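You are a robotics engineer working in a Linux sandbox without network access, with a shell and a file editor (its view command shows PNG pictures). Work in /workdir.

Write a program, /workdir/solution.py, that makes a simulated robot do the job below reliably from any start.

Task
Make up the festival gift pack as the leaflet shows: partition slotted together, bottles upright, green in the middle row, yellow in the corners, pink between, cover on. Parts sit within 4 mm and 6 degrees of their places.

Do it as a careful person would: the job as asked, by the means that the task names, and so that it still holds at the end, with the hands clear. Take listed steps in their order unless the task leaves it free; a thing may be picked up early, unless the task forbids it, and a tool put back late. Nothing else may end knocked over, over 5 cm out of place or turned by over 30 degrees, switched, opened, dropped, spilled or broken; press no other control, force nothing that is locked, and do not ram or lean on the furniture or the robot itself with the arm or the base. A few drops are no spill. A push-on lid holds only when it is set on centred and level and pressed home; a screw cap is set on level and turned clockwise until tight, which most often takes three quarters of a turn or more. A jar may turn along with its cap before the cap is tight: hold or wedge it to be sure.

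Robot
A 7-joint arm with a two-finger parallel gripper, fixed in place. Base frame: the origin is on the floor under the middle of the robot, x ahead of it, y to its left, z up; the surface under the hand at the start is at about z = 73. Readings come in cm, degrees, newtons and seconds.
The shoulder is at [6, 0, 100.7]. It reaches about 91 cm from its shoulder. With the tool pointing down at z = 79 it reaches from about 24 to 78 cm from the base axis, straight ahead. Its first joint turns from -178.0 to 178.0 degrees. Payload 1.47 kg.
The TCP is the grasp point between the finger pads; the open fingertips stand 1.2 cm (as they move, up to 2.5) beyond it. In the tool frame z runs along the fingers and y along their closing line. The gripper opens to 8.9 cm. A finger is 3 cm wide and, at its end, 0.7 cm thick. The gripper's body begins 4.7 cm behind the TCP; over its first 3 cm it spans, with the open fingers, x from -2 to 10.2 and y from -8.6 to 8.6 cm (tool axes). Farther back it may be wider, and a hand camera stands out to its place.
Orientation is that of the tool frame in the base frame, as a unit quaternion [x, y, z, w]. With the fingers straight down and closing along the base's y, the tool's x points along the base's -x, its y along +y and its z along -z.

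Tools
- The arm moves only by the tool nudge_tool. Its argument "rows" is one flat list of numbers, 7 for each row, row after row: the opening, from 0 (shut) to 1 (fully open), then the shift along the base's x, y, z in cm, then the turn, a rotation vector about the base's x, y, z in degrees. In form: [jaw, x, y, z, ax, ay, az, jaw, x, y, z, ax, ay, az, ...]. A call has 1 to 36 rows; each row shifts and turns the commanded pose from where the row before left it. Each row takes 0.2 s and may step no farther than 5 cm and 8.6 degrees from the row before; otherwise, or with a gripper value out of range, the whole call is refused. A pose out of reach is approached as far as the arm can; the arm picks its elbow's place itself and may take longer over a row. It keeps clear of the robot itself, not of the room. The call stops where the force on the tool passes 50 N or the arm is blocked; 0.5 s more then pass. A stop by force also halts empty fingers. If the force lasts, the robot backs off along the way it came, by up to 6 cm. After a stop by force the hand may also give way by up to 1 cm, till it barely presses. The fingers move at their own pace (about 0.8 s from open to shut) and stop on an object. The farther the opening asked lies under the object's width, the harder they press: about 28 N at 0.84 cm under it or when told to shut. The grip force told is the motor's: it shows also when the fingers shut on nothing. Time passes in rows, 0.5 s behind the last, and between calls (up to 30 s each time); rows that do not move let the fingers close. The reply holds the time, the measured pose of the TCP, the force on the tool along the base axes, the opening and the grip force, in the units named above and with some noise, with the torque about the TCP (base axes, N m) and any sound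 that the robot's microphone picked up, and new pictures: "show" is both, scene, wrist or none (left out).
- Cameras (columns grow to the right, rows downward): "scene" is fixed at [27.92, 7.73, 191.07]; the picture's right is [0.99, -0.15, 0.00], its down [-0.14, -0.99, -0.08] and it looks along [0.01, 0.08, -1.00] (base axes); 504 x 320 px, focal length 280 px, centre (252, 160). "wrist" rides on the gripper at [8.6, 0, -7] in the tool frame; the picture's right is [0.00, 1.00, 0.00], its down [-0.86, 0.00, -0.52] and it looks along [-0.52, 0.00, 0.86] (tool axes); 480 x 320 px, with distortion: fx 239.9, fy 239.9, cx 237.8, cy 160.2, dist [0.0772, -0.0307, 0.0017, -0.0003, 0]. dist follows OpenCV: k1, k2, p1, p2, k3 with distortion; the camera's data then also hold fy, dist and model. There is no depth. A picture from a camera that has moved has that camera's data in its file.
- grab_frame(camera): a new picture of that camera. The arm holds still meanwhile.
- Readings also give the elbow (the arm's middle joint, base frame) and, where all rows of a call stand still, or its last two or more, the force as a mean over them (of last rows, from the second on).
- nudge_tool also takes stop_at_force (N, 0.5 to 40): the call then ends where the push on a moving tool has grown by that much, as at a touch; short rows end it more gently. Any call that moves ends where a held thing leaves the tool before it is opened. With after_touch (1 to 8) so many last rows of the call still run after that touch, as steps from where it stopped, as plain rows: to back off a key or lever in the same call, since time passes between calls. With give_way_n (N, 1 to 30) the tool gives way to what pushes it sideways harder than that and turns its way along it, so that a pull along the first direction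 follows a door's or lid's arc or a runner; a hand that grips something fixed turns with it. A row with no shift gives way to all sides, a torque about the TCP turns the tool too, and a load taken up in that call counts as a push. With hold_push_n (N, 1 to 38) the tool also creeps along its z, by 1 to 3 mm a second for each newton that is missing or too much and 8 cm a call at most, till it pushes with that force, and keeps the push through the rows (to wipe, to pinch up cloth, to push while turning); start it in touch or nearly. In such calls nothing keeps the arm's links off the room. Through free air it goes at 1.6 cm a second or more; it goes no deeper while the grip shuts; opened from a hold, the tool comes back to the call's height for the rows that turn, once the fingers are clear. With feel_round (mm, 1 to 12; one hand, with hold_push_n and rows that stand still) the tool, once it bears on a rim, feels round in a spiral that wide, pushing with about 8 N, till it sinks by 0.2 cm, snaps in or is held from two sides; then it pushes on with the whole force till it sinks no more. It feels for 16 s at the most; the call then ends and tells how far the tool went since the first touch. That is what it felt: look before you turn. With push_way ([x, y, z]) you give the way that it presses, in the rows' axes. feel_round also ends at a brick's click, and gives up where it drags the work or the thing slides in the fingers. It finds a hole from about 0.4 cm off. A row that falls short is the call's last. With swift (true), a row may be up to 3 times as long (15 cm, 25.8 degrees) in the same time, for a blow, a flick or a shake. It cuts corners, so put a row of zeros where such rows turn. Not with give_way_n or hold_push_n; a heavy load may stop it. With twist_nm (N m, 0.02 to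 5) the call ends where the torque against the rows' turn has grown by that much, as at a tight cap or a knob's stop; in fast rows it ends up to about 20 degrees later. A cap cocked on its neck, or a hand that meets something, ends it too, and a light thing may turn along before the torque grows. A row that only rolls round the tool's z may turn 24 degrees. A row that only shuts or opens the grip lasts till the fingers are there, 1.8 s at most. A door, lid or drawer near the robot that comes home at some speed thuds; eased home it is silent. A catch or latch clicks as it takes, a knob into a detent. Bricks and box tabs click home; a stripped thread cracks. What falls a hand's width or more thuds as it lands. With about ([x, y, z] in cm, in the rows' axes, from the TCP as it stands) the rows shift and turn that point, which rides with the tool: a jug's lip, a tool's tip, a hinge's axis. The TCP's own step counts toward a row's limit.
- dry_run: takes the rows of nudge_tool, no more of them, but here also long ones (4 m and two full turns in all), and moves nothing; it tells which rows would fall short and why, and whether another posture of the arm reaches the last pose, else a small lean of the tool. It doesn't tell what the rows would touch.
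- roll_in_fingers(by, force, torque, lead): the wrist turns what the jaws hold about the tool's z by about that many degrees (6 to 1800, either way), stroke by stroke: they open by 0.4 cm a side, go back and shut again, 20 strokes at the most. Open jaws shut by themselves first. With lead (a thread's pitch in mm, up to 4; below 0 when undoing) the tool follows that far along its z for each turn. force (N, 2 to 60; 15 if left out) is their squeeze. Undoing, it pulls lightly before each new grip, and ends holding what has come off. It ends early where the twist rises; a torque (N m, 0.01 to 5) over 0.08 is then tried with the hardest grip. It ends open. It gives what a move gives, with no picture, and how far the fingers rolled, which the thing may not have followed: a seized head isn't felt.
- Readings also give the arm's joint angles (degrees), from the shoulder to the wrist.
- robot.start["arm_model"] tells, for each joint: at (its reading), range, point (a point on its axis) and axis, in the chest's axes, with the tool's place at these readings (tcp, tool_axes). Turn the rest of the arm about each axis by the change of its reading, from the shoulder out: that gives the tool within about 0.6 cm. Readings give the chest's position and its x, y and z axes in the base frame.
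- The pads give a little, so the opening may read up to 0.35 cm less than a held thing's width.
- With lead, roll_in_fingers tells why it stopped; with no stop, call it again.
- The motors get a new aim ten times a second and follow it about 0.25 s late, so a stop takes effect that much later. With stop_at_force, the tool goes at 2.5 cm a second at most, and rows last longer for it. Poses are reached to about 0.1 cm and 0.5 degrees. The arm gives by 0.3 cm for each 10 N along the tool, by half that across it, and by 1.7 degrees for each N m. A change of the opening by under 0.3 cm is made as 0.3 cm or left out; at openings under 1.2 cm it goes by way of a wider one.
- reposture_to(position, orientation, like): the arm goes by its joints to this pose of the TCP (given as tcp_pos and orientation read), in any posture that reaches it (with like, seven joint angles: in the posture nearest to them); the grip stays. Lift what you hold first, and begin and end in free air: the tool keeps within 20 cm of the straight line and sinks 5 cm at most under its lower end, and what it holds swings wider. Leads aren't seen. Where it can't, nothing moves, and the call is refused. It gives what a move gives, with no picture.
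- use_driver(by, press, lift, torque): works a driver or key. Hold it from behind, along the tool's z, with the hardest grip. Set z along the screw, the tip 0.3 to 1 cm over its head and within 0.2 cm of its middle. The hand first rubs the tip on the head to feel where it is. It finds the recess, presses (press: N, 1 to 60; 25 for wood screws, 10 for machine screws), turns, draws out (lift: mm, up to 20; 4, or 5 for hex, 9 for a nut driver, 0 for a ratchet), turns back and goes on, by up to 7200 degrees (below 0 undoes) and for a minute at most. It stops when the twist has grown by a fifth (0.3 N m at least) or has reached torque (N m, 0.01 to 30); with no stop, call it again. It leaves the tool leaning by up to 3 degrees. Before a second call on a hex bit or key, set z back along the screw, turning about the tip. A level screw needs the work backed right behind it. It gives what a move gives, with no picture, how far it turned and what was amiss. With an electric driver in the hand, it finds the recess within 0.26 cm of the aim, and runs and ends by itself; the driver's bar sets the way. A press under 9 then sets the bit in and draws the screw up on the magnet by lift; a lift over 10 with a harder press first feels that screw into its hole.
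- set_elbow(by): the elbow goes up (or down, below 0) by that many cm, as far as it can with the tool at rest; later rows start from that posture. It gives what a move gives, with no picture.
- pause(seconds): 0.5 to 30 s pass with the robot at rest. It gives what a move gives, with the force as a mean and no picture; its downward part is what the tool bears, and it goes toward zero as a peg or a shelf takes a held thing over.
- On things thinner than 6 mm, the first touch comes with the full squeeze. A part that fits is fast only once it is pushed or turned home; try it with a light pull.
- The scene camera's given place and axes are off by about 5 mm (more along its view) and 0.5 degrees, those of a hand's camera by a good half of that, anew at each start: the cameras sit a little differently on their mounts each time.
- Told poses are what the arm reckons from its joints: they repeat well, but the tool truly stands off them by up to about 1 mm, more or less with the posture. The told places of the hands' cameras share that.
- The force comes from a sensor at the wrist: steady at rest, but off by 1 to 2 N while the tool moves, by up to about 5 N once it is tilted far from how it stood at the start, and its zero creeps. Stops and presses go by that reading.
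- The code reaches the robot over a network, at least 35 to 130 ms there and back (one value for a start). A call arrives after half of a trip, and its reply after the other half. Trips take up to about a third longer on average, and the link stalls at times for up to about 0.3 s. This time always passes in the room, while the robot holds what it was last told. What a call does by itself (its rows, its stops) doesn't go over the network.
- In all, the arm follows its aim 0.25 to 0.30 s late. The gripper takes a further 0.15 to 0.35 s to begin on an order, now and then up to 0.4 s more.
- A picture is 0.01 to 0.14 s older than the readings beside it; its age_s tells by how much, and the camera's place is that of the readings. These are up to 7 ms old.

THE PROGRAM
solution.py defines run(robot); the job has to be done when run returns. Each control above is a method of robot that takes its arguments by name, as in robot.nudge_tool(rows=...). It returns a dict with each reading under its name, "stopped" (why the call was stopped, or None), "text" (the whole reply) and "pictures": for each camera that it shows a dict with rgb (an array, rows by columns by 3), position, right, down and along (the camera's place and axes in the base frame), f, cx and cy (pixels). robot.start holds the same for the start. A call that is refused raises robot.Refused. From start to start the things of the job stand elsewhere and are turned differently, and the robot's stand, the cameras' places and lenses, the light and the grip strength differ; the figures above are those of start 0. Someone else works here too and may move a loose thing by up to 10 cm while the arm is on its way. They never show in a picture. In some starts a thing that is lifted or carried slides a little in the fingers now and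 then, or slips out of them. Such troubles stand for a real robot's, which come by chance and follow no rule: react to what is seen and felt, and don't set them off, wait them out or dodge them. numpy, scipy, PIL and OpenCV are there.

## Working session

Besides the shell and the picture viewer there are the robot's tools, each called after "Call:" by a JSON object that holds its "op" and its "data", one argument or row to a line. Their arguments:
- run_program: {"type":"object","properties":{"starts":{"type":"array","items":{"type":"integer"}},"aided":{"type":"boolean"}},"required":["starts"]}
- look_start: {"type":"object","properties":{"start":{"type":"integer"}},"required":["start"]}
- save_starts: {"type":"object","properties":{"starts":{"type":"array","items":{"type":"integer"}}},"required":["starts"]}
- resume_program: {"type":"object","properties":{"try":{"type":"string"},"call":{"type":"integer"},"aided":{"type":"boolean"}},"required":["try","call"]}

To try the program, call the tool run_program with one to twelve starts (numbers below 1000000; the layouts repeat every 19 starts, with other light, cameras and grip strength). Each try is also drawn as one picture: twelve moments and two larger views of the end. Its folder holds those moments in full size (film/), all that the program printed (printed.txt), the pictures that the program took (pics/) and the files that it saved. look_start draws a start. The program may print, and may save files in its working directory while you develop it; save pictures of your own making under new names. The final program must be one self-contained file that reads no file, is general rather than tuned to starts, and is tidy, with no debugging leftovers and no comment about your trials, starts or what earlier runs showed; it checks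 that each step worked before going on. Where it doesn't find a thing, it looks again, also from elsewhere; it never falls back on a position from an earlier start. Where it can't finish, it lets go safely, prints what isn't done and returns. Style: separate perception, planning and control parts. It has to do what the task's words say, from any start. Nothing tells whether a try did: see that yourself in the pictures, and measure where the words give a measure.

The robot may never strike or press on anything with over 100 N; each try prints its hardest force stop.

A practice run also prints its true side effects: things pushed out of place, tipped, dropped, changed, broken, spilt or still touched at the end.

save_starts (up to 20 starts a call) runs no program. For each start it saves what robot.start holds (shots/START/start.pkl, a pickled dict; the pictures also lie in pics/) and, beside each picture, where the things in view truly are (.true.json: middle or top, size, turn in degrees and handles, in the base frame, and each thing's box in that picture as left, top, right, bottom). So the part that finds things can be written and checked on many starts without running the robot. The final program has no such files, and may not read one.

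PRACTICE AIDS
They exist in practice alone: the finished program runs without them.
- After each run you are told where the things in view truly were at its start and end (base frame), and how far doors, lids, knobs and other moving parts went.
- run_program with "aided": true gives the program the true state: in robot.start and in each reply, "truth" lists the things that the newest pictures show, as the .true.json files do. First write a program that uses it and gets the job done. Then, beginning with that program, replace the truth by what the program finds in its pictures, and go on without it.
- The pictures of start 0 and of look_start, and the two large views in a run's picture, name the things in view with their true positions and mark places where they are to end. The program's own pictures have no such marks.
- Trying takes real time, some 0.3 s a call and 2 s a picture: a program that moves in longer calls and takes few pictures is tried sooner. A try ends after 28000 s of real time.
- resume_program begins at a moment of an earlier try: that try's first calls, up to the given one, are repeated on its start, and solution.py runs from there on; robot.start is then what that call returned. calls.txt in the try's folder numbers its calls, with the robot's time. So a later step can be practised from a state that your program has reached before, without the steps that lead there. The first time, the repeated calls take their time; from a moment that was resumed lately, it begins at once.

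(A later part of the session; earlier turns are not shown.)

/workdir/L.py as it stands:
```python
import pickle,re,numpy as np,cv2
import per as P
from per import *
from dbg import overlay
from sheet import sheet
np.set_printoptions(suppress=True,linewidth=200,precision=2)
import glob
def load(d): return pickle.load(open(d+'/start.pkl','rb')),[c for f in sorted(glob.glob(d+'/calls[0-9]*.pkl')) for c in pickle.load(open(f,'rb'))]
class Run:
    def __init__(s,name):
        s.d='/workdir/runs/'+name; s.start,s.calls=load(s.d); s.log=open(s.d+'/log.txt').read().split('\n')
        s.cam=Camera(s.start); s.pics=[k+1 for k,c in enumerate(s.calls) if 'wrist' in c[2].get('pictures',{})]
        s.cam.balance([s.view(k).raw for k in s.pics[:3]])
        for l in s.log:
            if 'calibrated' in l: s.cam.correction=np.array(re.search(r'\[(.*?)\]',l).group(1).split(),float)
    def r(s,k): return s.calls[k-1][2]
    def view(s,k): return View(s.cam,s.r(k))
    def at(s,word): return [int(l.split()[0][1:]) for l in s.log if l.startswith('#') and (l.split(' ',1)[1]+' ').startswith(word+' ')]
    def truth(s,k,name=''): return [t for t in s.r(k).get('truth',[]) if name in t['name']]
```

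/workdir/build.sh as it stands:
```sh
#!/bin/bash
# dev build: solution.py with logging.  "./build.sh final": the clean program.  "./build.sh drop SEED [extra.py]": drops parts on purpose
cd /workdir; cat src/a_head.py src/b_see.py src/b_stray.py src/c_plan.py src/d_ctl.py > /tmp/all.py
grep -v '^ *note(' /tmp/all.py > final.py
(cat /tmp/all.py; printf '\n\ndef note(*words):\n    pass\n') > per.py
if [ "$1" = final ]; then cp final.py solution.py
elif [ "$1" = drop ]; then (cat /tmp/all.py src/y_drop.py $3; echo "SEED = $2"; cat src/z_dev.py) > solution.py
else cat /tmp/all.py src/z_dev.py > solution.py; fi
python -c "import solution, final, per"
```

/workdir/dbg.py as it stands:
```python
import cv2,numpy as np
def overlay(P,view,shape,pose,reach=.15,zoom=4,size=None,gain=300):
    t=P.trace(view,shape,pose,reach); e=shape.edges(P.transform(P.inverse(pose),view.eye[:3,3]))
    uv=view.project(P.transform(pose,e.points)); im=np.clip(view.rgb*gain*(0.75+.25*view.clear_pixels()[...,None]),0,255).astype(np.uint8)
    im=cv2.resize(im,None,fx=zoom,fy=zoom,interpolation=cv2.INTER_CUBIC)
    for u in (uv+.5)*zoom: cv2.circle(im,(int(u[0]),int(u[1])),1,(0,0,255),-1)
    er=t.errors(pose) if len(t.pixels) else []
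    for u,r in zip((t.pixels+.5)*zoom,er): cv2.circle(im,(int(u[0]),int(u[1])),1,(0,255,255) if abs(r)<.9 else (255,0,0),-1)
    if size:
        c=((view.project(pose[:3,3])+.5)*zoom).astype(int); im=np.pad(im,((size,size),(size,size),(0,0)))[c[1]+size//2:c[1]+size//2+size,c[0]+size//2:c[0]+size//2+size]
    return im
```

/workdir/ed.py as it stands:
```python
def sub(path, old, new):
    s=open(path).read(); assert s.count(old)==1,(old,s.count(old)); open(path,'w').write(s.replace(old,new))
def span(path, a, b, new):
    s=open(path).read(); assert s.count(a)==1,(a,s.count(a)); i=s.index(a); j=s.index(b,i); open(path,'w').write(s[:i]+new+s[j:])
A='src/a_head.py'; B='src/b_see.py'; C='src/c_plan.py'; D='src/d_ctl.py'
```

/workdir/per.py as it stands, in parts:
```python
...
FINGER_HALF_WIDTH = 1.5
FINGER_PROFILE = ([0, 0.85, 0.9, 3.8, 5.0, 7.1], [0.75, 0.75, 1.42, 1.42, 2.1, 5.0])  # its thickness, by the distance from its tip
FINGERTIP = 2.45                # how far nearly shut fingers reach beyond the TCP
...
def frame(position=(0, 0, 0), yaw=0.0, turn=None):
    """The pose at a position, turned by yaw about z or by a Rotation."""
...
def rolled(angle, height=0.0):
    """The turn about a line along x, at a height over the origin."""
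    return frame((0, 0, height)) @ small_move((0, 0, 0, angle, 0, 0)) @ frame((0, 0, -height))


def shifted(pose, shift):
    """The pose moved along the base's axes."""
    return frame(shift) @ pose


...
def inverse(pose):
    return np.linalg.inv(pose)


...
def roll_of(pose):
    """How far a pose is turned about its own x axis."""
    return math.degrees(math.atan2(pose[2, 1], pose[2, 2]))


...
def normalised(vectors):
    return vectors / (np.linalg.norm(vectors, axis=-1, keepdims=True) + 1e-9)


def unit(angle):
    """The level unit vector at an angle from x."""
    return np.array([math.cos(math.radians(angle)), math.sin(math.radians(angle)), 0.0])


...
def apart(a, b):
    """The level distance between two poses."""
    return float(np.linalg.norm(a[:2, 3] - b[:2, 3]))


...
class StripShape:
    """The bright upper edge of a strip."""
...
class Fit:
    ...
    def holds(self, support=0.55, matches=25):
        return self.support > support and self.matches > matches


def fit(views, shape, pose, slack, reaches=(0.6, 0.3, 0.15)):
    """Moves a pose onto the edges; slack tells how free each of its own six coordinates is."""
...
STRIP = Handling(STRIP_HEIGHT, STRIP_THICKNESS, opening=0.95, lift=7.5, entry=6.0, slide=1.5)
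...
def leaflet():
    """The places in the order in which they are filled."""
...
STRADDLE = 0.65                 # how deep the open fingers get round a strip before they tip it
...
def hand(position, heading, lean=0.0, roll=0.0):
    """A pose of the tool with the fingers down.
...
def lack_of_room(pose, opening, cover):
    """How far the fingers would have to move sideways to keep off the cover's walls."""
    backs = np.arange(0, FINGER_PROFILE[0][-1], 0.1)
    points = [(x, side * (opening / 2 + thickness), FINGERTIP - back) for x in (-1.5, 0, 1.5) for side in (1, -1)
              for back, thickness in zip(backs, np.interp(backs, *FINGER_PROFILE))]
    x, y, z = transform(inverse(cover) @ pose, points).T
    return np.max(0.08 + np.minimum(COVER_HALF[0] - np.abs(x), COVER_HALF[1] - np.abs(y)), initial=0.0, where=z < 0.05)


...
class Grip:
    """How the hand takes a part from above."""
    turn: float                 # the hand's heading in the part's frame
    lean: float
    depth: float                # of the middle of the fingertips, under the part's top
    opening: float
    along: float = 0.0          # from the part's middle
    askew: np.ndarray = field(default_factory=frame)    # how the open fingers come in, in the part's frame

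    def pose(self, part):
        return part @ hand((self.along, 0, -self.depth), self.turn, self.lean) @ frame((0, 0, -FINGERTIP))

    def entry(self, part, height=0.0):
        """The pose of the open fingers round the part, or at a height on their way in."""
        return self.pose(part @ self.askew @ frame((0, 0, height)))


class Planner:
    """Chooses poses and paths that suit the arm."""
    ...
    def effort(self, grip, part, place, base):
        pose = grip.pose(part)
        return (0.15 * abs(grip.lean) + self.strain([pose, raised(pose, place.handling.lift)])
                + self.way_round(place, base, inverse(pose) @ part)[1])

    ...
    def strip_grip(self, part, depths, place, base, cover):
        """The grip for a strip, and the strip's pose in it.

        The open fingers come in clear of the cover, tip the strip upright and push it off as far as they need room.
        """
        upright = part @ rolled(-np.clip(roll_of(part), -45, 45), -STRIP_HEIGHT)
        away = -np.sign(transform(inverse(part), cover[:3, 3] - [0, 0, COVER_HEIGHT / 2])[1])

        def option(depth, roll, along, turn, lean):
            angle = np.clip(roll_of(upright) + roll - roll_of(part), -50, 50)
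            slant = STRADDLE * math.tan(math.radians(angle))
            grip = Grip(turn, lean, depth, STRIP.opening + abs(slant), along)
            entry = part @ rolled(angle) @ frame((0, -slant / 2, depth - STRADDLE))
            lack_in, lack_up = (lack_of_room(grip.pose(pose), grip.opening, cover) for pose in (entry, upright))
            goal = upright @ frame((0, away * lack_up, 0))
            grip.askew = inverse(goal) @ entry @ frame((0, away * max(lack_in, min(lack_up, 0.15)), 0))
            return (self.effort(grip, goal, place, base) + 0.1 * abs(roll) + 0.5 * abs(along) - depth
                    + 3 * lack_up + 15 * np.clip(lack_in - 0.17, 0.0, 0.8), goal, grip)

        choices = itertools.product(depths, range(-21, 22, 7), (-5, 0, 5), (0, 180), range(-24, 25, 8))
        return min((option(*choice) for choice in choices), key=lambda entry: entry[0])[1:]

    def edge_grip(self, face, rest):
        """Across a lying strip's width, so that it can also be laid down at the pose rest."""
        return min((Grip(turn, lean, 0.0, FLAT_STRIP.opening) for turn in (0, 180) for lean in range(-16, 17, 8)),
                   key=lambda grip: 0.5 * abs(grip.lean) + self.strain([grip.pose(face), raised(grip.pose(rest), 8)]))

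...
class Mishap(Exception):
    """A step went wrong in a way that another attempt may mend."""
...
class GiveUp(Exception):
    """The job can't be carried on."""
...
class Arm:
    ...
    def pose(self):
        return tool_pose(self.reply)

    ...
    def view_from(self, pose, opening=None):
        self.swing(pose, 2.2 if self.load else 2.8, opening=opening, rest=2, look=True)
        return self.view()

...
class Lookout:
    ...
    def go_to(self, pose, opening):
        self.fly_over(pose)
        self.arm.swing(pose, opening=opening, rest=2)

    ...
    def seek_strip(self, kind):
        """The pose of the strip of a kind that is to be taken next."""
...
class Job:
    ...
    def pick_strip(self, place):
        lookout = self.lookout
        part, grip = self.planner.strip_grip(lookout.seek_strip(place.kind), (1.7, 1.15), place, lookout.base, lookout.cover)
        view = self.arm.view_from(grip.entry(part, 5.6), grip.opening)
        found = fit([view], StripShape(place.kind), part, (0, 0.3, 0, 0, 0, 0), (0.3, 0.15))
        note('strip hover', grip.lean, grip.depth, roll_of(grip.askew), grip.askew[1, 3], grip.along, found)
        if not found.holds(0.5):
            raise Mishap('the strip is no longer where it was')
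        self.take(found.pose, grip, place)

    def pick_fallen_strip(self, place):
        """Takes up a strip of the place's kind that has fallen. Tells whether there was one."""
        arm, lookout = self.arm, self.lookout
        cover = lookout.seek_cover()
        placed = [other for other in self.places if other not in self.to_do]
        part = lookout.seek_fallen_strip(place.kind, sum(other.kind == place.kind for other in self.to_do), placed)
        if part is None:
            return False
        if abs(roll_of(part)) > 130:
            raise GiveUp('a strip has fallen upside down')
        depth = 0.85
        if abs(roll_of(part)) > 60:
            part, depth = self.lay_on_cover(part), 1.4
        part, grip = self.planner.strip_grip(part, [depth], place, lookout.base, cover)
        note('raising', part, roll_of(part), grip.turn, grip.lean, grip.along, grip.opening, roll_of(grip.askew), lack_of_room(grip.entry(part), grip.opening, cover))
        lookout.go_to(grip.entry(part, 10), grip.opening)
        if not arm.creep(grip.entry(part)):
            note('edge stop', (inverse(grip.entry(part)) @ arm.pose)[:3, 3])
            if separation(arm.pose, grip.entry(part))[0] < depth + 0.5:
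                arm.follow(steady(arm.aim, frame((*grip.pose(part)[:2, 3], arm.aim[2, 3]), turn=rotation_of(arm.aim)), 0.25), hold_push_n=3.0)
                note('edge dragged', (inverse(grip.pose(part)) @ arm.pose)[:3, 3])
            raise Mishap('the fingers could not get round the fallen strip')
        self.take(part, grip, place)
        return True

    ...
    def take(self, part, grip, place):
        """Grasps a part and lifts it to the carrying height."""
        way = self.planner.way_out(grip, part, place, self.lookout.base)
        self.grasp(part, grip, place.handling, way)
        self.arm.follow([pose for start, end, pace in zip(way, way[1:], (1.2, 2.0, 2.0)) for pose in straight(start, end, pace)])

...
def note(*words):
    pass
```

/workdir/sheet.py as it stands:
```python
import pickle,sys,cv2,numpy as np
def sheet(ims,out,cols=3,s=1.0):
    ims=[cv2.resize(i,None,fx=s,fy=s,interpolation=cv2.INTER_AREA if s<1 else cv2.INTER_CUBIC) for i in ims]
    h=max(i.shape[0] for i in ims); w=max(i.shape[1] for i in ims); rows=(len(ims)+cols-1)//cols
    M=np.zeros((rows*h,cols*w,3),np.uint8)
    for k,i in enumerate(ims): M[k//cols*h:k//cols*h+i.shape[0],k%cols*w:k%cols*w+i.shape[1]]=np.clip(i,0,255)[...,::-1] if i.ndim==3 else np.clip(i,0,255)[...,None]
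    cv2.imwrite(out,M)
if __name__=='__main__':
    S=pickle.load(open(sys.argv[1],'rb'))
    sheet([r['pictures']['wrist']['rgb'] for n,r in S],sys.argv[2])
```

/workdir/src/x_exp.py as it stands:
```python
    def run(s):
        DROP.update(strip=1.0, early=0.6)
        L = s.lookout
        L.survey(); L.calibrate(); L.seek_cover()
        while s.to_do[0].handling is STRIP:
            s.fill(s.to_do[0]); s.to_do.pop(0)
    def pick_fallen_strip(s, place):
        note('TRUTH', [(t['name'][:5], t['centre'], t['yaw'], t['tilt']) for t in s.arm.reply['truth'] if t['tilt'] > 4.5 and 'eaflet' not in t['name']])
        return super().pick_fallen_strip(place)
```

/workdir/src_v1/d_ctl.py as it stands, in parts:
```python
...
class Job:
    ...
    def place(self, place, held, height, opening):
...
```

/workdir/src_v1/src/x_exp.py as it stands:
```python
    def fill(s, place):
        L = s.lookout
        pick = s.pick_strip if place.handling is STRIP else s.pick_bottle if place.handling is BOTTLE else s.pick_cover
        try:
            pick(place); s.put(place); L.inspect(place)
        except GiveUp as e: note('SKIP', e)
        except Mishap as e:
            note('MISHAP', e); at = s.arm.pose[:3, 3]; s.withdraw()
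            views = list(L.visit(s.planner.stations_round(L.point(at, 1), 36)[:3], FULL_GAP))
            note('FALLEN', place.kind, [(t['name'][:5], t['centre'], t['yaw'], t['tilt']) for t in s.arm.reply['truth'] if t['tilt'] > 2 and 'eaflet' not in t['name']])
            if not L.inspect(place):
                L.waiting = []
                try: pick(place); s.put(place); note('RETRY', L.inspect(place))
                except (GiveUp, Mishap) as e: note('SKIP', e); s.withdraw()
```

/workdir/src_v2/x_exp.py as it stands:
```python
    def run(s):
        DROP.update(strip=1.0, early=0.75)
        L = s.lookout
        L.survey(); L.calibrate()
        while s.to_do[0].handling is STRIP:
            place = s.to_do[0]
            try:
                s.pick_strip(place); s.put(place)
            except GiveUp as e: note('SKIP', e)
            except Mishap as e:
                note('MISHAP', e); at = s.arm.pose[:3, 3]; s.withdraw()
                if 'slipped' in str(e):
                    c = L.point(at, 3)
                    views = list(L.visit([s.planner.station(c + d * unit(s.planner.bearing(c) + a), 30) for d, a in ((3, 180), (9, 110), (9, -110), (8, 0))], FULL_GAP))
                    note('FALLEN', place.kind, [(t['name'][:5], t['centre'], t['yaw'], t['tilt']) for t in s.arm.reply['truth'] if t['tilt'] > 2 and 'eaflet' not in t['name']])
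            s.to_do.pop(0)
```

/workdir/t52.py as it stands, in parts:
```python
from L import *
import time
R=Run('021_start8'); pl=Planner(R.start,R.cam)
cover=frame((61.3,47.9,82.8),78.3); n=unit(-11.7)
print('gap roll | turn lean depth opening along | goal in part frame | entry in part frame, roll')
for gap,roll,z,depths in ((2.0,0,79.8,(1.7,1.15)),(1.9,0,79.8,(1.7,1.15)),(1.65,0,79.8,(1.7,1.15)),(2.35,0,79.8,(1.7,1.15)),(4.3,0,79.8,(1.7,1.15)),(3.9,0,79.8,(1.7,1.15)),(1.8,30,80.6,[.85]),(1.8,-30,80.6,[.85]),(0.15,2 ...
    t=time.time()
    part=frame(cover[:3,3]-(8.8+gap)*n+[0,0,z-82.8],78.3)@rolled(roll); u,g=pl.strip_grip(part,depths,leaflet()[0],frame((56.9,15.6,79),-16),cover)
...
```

```bash
cd /workdir && cat > t54.py <<'EOF'
from L import *
for n in (33,39,9,13,10,36,37,38):
    R=Run(f'023_start{n}')
    k=R.at('cover')[0]; v=R.view(k)
    T=[t for t in R.start['truth'] if 'cover' in t['name']] or R.truth(k,'cover')
    ls=[l for l in R.log if l.startswith('#') and l.split()[1] in('cover',) and 'hover' not in l]
    cal=[l for l in R.log if 'calibrated' in l][0]
    print(n,T[0]['centre'],T[0]['yaw'],cal[:110]); 
    for l in ls[:2]: print('   ',l[:120])
    table=float(re.search(r'\[\[\s*\S+\s+\S+\s+(\S+?)\s*\]',cal).group(1))-6
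    g=frame((*T[0]['centre'][:2],table+9.8),T[0]['yaw'])
    ks=[k for k in R.pics if k>=R.at('cover')[0]][:3]
    for sel,sl in (([ks[0]],0),([ks[1]],0),([ks[2]],0),(ks,0.5)):
        f=fit([R.view(k) for k in sel],CoverShape,g,(1,1,sl,0,0,2))
        print('      ',sel,(inverse(g)@f.pose)[:3,3],round(f.support,2),f.matches,round(f.pose[2,3],2))
EOF
python t54.py
```

```text
33 [16.1, 77.6, 79.5] -48.0 #15 calibrated [ 0.1  -0.11 -0.68 -0.02 -0.07  0.08] [[39.35 47.56 79.02] yaw -27.1 tilt 0.0 sup 0.93 n 1621 s
    #17 cover [[16.12 77.52 82.85] yaw -47.9 tilt 0.0 sup 1.00 n 155 sd [0.01 0.01 0.04 0.   0.   0.04]]
    #51 cover [[16.13 77.51 82.86] yaw -47.9 tilt 0.0 sup 1.00 n 153 sd [0.01 0.01 0.04 0.   0.   0.04]]
       [17] [ 0.08 -0.04  0.  ] 1.0 155 82.82
       [19] [ 0.11 -0.1   0.  ] 0.95 118 82.82
       [20] [ 0.06 -0.06  0.  ] 0.94 95 82.82
       [17, 19, 20] [ 0.09 -0.04 -0.06] 0.97 369 82.76
39 [13.9, 79.0, 79.5] -44.0 #15 calibrated [-0.21 -0.06  0.3  -0.35  0.11  0.23] [[30.58 48.51 79.11] yaw 49.6 tilt 0.0 sup 0.95 n 1643 sd
    #17 cover [[13.97 79.07 82.96] yaw -43.7 tilt 0.0 sup 1.00 n 156 sd [0.01 0.01 0.04 0.   0.   0.04]]
    #53 cover [[13.97 79.08 82.95] yaw -43.7 tilt 0.0 sup 1.00 n 156 sd [0.01 0.01 0.04 0.   0.   0.04]]
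       [17] [-0.   0.1  0. ] 0.99 155 82.91
       [19] [-0.04  0.06  0.  ] 0.95 106 82.91
       [20] [-0.05  0.06  0.  ] 0.91 92 82.91
       [17, 19, 20] [-0.02  0.09 -0.04] 0.97 355 82.87
9 [16.9, 72.5, 79.5] -42.0 #15 calibrated [ 0.13 -0.31 -0.32 -0.3  -0.22  0.24] [[28.58 41.97 79.12] yaw -51.2 tilt 0.0 sup 0.92 n 1638 s
    #17 cover [[16.96 72.58 82.99] yaw -42.3 tilt 0.0 sup 0.97 n 151 sd [0.01 0.01 0.04 0.   0.   0.04]]
    #74 cover [[16.96 72.58 82.98] yaw -42.3 tilt 0.0 sup 0.95 n 149 sd [0.01 0.01 0.05 0.   0.   0.04]]
       [17] [-0.01  0.1   0.  ] 0.97 150 82.92
       [19] [0.02 0.11 0.  ] 0.95 116 82.92
       [20] [-0.04  0.1   0.  ] 0.94 98 82.92
       [17, 19, 20] [-0.01  0.09  0.01] 0.95 363 82.93
13 [18.8, 75.1, 79.5] -46.0 #15 calibrated [ 0.09 -0.11  0.26 -0.46 -0.3   0.36] [[36.42 49.8  79.12] yaw -87.4 tilt 0.0 sup 0.97 n 1686 s
    #17 cover [[18.81 75.08 82.94] yaw -46.5 tilt 0.0 sup 1.00 n 156 sd [0.01 0.01 0.04 0.   0.   0.04]]
    #345 cover [[18.81 75.09 82.94] yaw -46.5 tilt 0.0 sup 1.00 n 156 sd [0.01 0.01 0.03 0.   0.   0.04]]
       [17] [ 0.02 -0.01  0.  ] 1.0 156 82.92
       [19] [ 0.03 -0.06  0.  ] 0.95 110 82.92
       [20] [ 0.02 -0.08  0.  ] 0.94 94 82.92
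       [17, 19, 20] [ 0.03 -0.02 -0.06] 0.97 356 82.86
10 [15.1, 64.0, 79.5] -42.0 #15 calibrated [-0.13  0.    0.09 -0.02  0.03  0.17] [[32.2  34.35 79.16] yaw -51.4 tilt 0.0 sup 0.92 n 1631 s
    #17 cover [[15.1  63.95 83.02] yaw -41.9 tilt 0.0 sup 1.00 n 156 sd [0.01 0.01 0.04 0.   0.   0.04]]
    #323 cover [[15.08 63.95 83.02] yaw -41.9 tilt 0.0 sup 1.00 n 156 sd [0.01 0.01 0.04 0.   0.   0.04]]
       [17] [ 0.04 -0.04  0.  ] 1.0 156 82.96
       [19] [ 0.06 -0.03  0.  ] 0.95 110 82.96
       [20] [ 0.04 -0.02  0.  ] 0.94 93 82.96
       [17, 19, 20] [ 0.05 -0.04  0.02] 0.97 359 82.98
36 [18.6, 62.2, 79.5] -41.0 #15 calibrated [ 0.05 -0.18  0.08 -0.35 -0.02  0.23] [[36.94 33.94 79.1 ] yaw -77.7 tilt 0.0 sup 0.95 n 1654 s
    #17 cover [[18.61 62.24 82.93] yaw -41.5 tilt 0.0 sup 1.00 n 156 sd [0.01 0.01 0.04 0.   0.   0.04]]
    #54 cover [[18.63 62.26 82.94] yaw -41.5 tilt 0.0 sup 1.00 n 155 sd [0.01 0.01 0.04 0.   0.   0.04]]
       [17] [-0.02  0.04  0.  ] 1.0 156 82.9
       [19] [-0.04 -0.01  0.  ] 0.95 106 82.9
       [20] [-0.1  -0.04  0.  ] 0.94 95 82.9
       [17, 19, 20] [-0.04  0.03 -0.08] 0.95 347 82.82
37 [16.5, 69.5, 79.5] -55.0 #15 calibrated [ 0.19 -0.11 -0.33 -0.12 -0.27  0.28] [[31.74 44.01 79.27] yaw 25.8 tilt 0.0 sup 0.95 n 1632 sd
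    #17 cover [[16.59 69.46 83.12] yaw -55.0 tilt 0.0 sup 1.00 n 156 sd [0.01 0.01 0.04 0.   0.   0.04]]
    #333 cover [[16.61 69.47 83.11] yaw -55.0 tilt 0.0 sup 1.00 n 156 sd [0.01 0.01 0.04 0.   0.   0.04]]
       [17] [0.09 0.05 0.  ] 1.0 156 83.07
       [19] [ 0.04 -0.04  0.  ] 0.95 116 83.07
       [20] [ 0.03 -0.02  0.  ] 0.94 98 83.07
       [17, 19, 20] [ 0.06  0.04 -0.11] 0.96 367 82.96
38 [16.3, 65.4, 79.5] -38.0 #15 calibrated [ 0.33 -0.22 -0.12  0.03 -0.39 -0.12] [[31.35 34.14 79.06] yaw 70.6 tilt 0.0 sup 0.96 n 1663 sd
    #17 cover [[16.37 65.39 82.92] yaw -37.9 tilt 0.0 sup 1.00 n 152 sd [0.01 0.01 0.05 0.   0.   0.04]]
    #328 cover [[16.37 65.37 82.93] yaw -38.0 tilt 0.0 sup 1.00 n 151 sd [0.01 0.01 0.04 0.   0.   0.04]]
       [17] [0.06 0.03 0.  ] 1.0 152 82.86
       [19] [ 0.03 -0.    0.  ] 0.95 111 82.86
       [20] [ 0.01 -0.01  0.  ] 0.94 98 82.86
       [17, 19, 20] [ 0.04  0.03 -0.04] 0.97 362 82.82
```

```bash
cd /workdir && cat > e5.py <<'EOF'
from ed import *
sub(A, "FINGER_PROFILE = ([0, 0.85, 0.9, 3.8, 5.0, 7.1], [0.75, 0.75, 1.42, 1.42, 2.1, 5.0])", "FINGER_PROFILE = ([0, 0.85, 0.9, 4.3, 7.1], [0.75, 0.75, 1.42, 1.42, 4.4])")
sub(C, "for x in (-1.5, 0, 1.5) for side in (1, -1)", "for x in (-1, 1) for side in (1, -1)")
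sub(C, "np.max(0.08 + np.minimum", "np.max(0.2 + np.minimum")
span(C, "            goal = upright @ frame((0, away * lack_up, 0))", "        choices = itertools.product(depths", '''            goal = upright @ frame((0, away * min(lack_up, lack_in + 0.15), 0))
            grip.askew = inverse(goal) @ entry @ frame((0, away * lack_in, 0))
            return (self.effort(grip, upright, place, base) + 0.1 * abs(roll) + 0.5 * abs(along) - depth
                    + 3 * lack_up + 15 * np.clip(lack_in - 0.2, 0.0, 0.8), goal, grip)

''')
span(D, "        part, grip = self.planner.strip_grip(lookout.seek_strip(place.kind)", "    def pick_fallen_strip", '''        seen = lookout.seek_strip(place.kind)
        part, grip = self.planner.strip_grip(seen, (1.7, 1.15), place, lookout.base, lookout.cover)
        view = self.arm.view_from(grip.entry(part, 5.0), grip.opening)
        found = fit([view], StripShape(place.kind), seen, (0, 0.3, 0, 0, 0, 0), (0.3, 0.15))
        note('strip hover', grip.lean, grip.depth, roll_of(grip.askew), (inverse(seen) @ part)[1, 3], (inverse(seen) @ part @ grip.askew)[1, 3], grip.along, found)
        if not found.holds(0.5):
            raise Mishap('the strip is no longer where it was')
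        self.take(found.pose @ inverse(seen) @ part, grip, place)

''')
EOF
python e5.py && ./build.sh && python t52.py && cat > t55.py <<'EOF'
from L import *
for n in (33,39,13,38):
    R=Run(f'023_start{n}'); pl=Planner(R.start,R.cam)
    def P(t,dz): return frame(np.add(t['centre'],[0,0,dz]),t['yaw'])
    T=R.truth(R.at('cover')[0])
    cover=P([t for t in T if 'cover' in t['name']][0],3.3); base=P([t for t in R.start['truth'] if 'base' in t['name']][0],3)
    s=min([P(t,3) for t in T if 'long' in t['name']],key=lambda p:apart(p,cover))
    for d in (0,0.35):
        part=shifted(s,d*normalised((cover-s)[:3,3]*[1,1,0]))
        u,g=pl.strip_grip(part,(1.7,1.15),leaflet()[1],base,cover); e=inverse(part)@u@g.askew
        print(n,d,'|',g.turn,g.lean,g.depth,round(g.opening,2),g.along,'|',(inverse(part)@u)[:3,3],'|',e[:3,3],round(roll_of(e)))
EOF
python t55.py
```

```text
gap roll | turn lean depth opening along | goal in part frame | entry in part frame, roll
2.0 0 | 180 0 1.15 0.95 0 | [0.   0.09 0.  ] | [0.  0.1 0.5] 0 cover y -10.8
1.9 0 | 180 0 1.15 0.95 0 | [0.   0.19 0.  ] | [0.   0.19 0.5 ] 0 cover y -10.7
1.65 0 | 180 0 1.7 1.2 0 | [0.   0.38 0.  ] | [0.   0.71 0.85] -21 cover y -10.5
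2.35 0 | 180 0 1.7 0.95 0 | [0.   0.15 0.  ] | [-0.    0.    1.05] 0 cover y -11.1
4.3 0 | 180 0 1.7 0.95 0 | [0. 0. 0.] | [0.   0.   1.05] 0 cover y -13.1
3.9 0 | 180 0 1.7 0.95 0 | [0. 0. 0.] | [ 0.   -0.    1.05] 0 cover y -12.7
1.8 30 | 180 0 0.85 1.58 0 | [ 0.   3.  -0.8] | [ 0.    0.49 -0.2 ] -44 cover y -8.1
1.8 -30 | 180 8 0.85 1.05 0 | [ 0.   -2.67 -0.61] | [-0.    0.14  0.23] 9 cover y -10.3
0.15 20 | 180 8 0.85 1.19 0 | [ 0.    2.06 -0.37] | [ 0.    2.01 -0.52] -20 cover y -7.9
0.15 -20 | 180 8 0.85 1.19 0 | [0.   0.14 0.44] | [-0.    1.87  0.89] 20 cover y -9.0
0.15 -20 | 180 8 0.85 1.19 0 | [0.   0.14 0.44] | [-0.    1.87  0.89] 20 cover y -9.5
2 3 | 180 8 0.85 0.98 0 | [ 0.    0.31 -0.01] | [0.   0.12 0.19] -3 cover y -10.7
2.2 -90 | 180 0 1.4 1.6 0 | [ 0.   -4.24 -1.76] | [ 0.   -0.76  0.3 ] 45 cover y 0.2
33 0 | 0 0 1.15 0.95 5 | [ 0.   -0.07  0.  ] | [-0.   -0.07  0.5 ] 0
33 0.35 | 0 0 1.15 1.2 5 | [ 0.   -0.35  0.  ] | [ 0.   -0.48  0.35] 21
39 0 | 0 16 1.15 0.95 0 | [-0.   -0.29  0.  ] | [-0.   -0.14  0.5 ] 0
39 0.35 | 0 16 1.15 0.95 0 | [ 0.   -0.64  0.  ] | [-0.   -0.49  0.5 ] 0
13 0 | 0 8 1.15 0.95 0 | [ 0.   -0.07  0.  ] | [ 0.   -0.07  0.5 ] 0
13 0.35 | 0 8 1.15 0.95 0 | [ 0.   -0.42  0.  ] | [-0.   -0.42  0.5 ] 0
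38 0 | 0 0 1.15 0.95 0 | [-0.   -0.05  0.  ] | [-0.   -0.05  0.5 ] 0
38 0.35 | 0 0 1.15 1.2 0 | [ 0.   -0.34  0.  ] | [ 0.   -0.47  0.35] 21
```

```bash
cd /workdir && cat > e5.py <<'EOF'
from ed import *
span(C, "        def option(depth, roll, along, turn, lean):", "    def edge_grip(", '''        def option(depth, roll, turn, lean):
            angle = np.clip(roll_of(upright) + roll - roll_of(part), -50, 50)
            slant = STRADDLE * math.tan(math.radians(angle))
            grip = Grip(turn, lean, depth, STRIP.opening + abs(slant))
            entry = part @ rolled(angle) @ frame((0, -slant / 2, depth - STRADDLE))
            lack_in, lack_up = (lack_of_room(grip.pose(pose), grip.opening, cover) for pose in (entry, upright))
            goal = upright @ frame((0, away * min(lack_up, lack_in + 0.15), 0))
            grip.askew = inverse(goal) @ entry @ frame((0, away * min(lack_in, 0.2), 0))
            return (self.effort(grip, upright, place, base) + 0.1 * abs(roll) - depth
                    + 3 * lack_up + 40 * max(0.0, lack_in - 0.2), goal, grip)

        choices = itertools.product(depths, range(-21, 22, 7), (0, 180), range(-24, 25, 8))
        return min((option(*choice) for choice in choices), key=lambda entry: entry[0])[1:]

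''')
sub(C, "    along: float = 0.0          # from the part's middle\n", "")
sub(C, "hand((self.along, 0, -self.depth)", "hand((0, 0, -self.depth)")
sub(D, " grip.along, found)", " found)")
sub(D, "grip.lean, grip.along, grip.opening", "grip.lean, grip.opening")
span(D, "        lookout.go_to(grip.entry(part, 10), grip.opening)", "        self.take(part, grip, place)\n        return True", '''        if lack_of_room(grip.entry(part), grip.opening, cover) > 0.25:
            raise GiveUp('a strip has fallen against the cover')
        lookout.go_to(grip.entry(part, 10), grip.opening)
''')
EOF
python e5.py && sed -i 's/,g.along//' t52.py t55.py && ./build.sh && python t52.py && python t55.py && ./build.sh drop 1 src/x_exp.py
```

```text
gap roll | turn lean depth opening along | goal in part frame | entry in part frame, roll
2.0 0 | 180 0 1.15 0.95 | [0.   0.09 0.  ] | [0.  0.1 0.5] 0 cover y -10.8
1.9 0 | 180 0 1.15 0.95 | [0.   0.19 0.  ] | [0.   0.19 0.5 ] 0 cover y -10.7
1.65 0 | 180 0 1.7 1.2 | [0.   0.38 0.  ] | [0.   0.68 0.86] -21 cover y -10.5
2.35 0 | 180 0 1.7 0.95 | [0.   0.15 0.  ] | [-0.    0.    1.05] 0 cover y -11.1
4.3 0 | 180 0 1.7 0.95 | [0. 0. 0.] | [0.   0.   1.05] 0 cover y -13.1
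3.9 0 | 180 0 1.7 0.95 | [0. 0. 0.] | [ 0.   -0.    1.05] 0 cover y -12.7
1.8 30 | 180 0 0.85 1.58 | [ 0.   3.  -0.8] | [ 0.    0.49 -0.2 ] -44 cover y -8.1
1.8 -30 | 180 8 0.85 1.05 | [ 0.   -2.67 -0.61] | [-0.    0.12  0.22] 9 cover y -10.3
0.15 20 | 180 0 0.85 1.52 | [ 0.    2.22 -0.42] | [ 0.    0.5  -0.17] -41 cover y -7.9
0.15 -20 | 180 8 0.85 0.96 | [ 0.   -0.24  0.3 ] | [-0.    0.21  0.2 ] -1 cover y -9.0
0.15 -20 | 180 8 0.85 0.96 | [ 0.   -0.24  0.3 ] | [-0.    0.21  0.2 ] -1 cover y -9.5
2 3 | 180 8 0.85 0.98 | [ 0.    0.31 -0.01] | [0.   0.12 0.19] -3 cover y -10.7
2.2 -90 | 180 0 1.4 1.6 | [ 0.   -4.24 -1.76] | [ 0.   -0.76  0.3 ] 45 cover y 0.2
33 0 | 0 16 1.15 0.95 | [ 0.   -0.22  0.  ] | [ 0.   -0.07  0.5 ] 0
33 0.35 | 0 16 1.15 1.2 | [ 0.   -0.46  0.  ] | [ 0.   -0.48  0.35] 21
39 0 | 0 16 1.15 0.95 | [-0.   -0.29  0.  ] | [-0.   -0.14  0.5 ] 0
39 0.35 | 0 16 1.15 1.2 | [-0.   -0.54  0.  ] | [-0.   -0.48  0.35] 21
13 0 | 0 8 1.15 0.95 | [ 0.   -0.07  0.  ] | [ 0.   -0.07  0.5 ] 0
13 0.35 | 0 8 1.15 1.2 | [ 0.   -0.41  0.  ] | [-0.   -0.48  0.35] 21
38 0 | 0 0 1.15 0.95 | [-0.   -0.05  0.  ] | [-0.   -0.05  0.5 ] 0
38 0.35 | 0 0 1.15 1.2 | [ 0.   -0.34  0.  ] | [ 0.   -0.47  0.35] 21
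```

```bash
cd /workdir && python - <<'EOF'
from L import *
cover=frame((61.3,47.9,82.8),78.3); n=unit(-11.7)
part=frame(cover[:3,3]-(8.8+1.65)*n+[0,0,79.8-82.8],78.3)
for depth in (1.7,1.15):
    g=Grip(180,0,depth,1.2); sl=STRADDLE*math.tan(math.radians(-21))
    e=part@rolled(-21)@frame((0,-sl/2,depth-STRADDLE))
    print(depth,lack_of_room(g.pose(part),1.2,cover),lack_of_room(g.pose(e),1.2,cover),g.pose(e)[:3,3])
EOF
```

```text
1.7 0.9957142857142844 0.2297708905357972 [50.32 50.17 81.44]
1.15 0.5699999999999974 0.2297708905358043 [50.32 50.17 81.44]
```

```bash
cd /workdir && sed -i 's/+ 3 \* lack_up + 40/+ 8 * lack_up + 40/' src/c_plan.py && ./build.sh && python t52.py | head -7 && python t55.py && ./build.sh drop 1 src/x_exp.py
```

```text
gap roll | turn lean depth opening along | goal in part frame | entry in part frame, roll
2.0 0 | 180 0 1.15 0.95 | [0.   0.09 0.  ] | [0.  0.1 0.5] 0 cover y -10.8
1.9 0 | 180 0 1.15 0.95 | [0.   0.19 0.  ] | [0.   0.19 0.5 ] 0 cover y -10.7
1.65 0 | 180 0 1.15 1.2 | [0.   0.38 0.  ] | [0.   0.48 0.35] -21 cover y -10.5
2.35 0 | 180 0 1.15 0.95 | [0. 0. 0.] | [0.  0.  0.5] 0 cover y -11.1
4.3 0 | 180 0 1.7 0.95 | [0. 0. 0.] | [0.   0.   1.05] 0 cover y -13.1
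3.9 0 | 180 0 1.7 0.95 | [0. 0. 0.] | [ 0.   -0.    1.05] 0 cover y -12.7
33 0 | 0 8 1.15 0.95 | [ 0.   -0.07  0.  ] | [-0.   -0.07  0.5 ] 0
33 0.35 | 0 8 1.15 1.2 | [ 0.  -0.4  0. ] | [ 0.   -0.48  0.35] 21
39 0 | 0 16 1.15 0.95 | [-0.   -0.29  0.  ] | [-0.   -0.14  0.5 ] 0
39 0.35 | 0 16 1.15 1.2 | [-0.   -0.54  0.  ] | [-0.   -0.48  0.35] 21
13 0 | 0 8 1.15 0.95 | [ 0.   -0.07  0.  ] | [ 0.   -0.07  0.5 ] 0
13 0.35 | 0 8 1.15 1.2 | [ 0.   -0.41  0.  ] | [-0.   -0.48  0.35] 21
38 0 | 0 0 1.15 0.95 | [-0.   -0.05  0.  ] | [-0.   -0.05  0.5 ] 0
38 0.35 | 0 0 1.15 1.2 | [ 0.   -0.34  0.  ] | [ 0.   -0.47  0.35] 21
```

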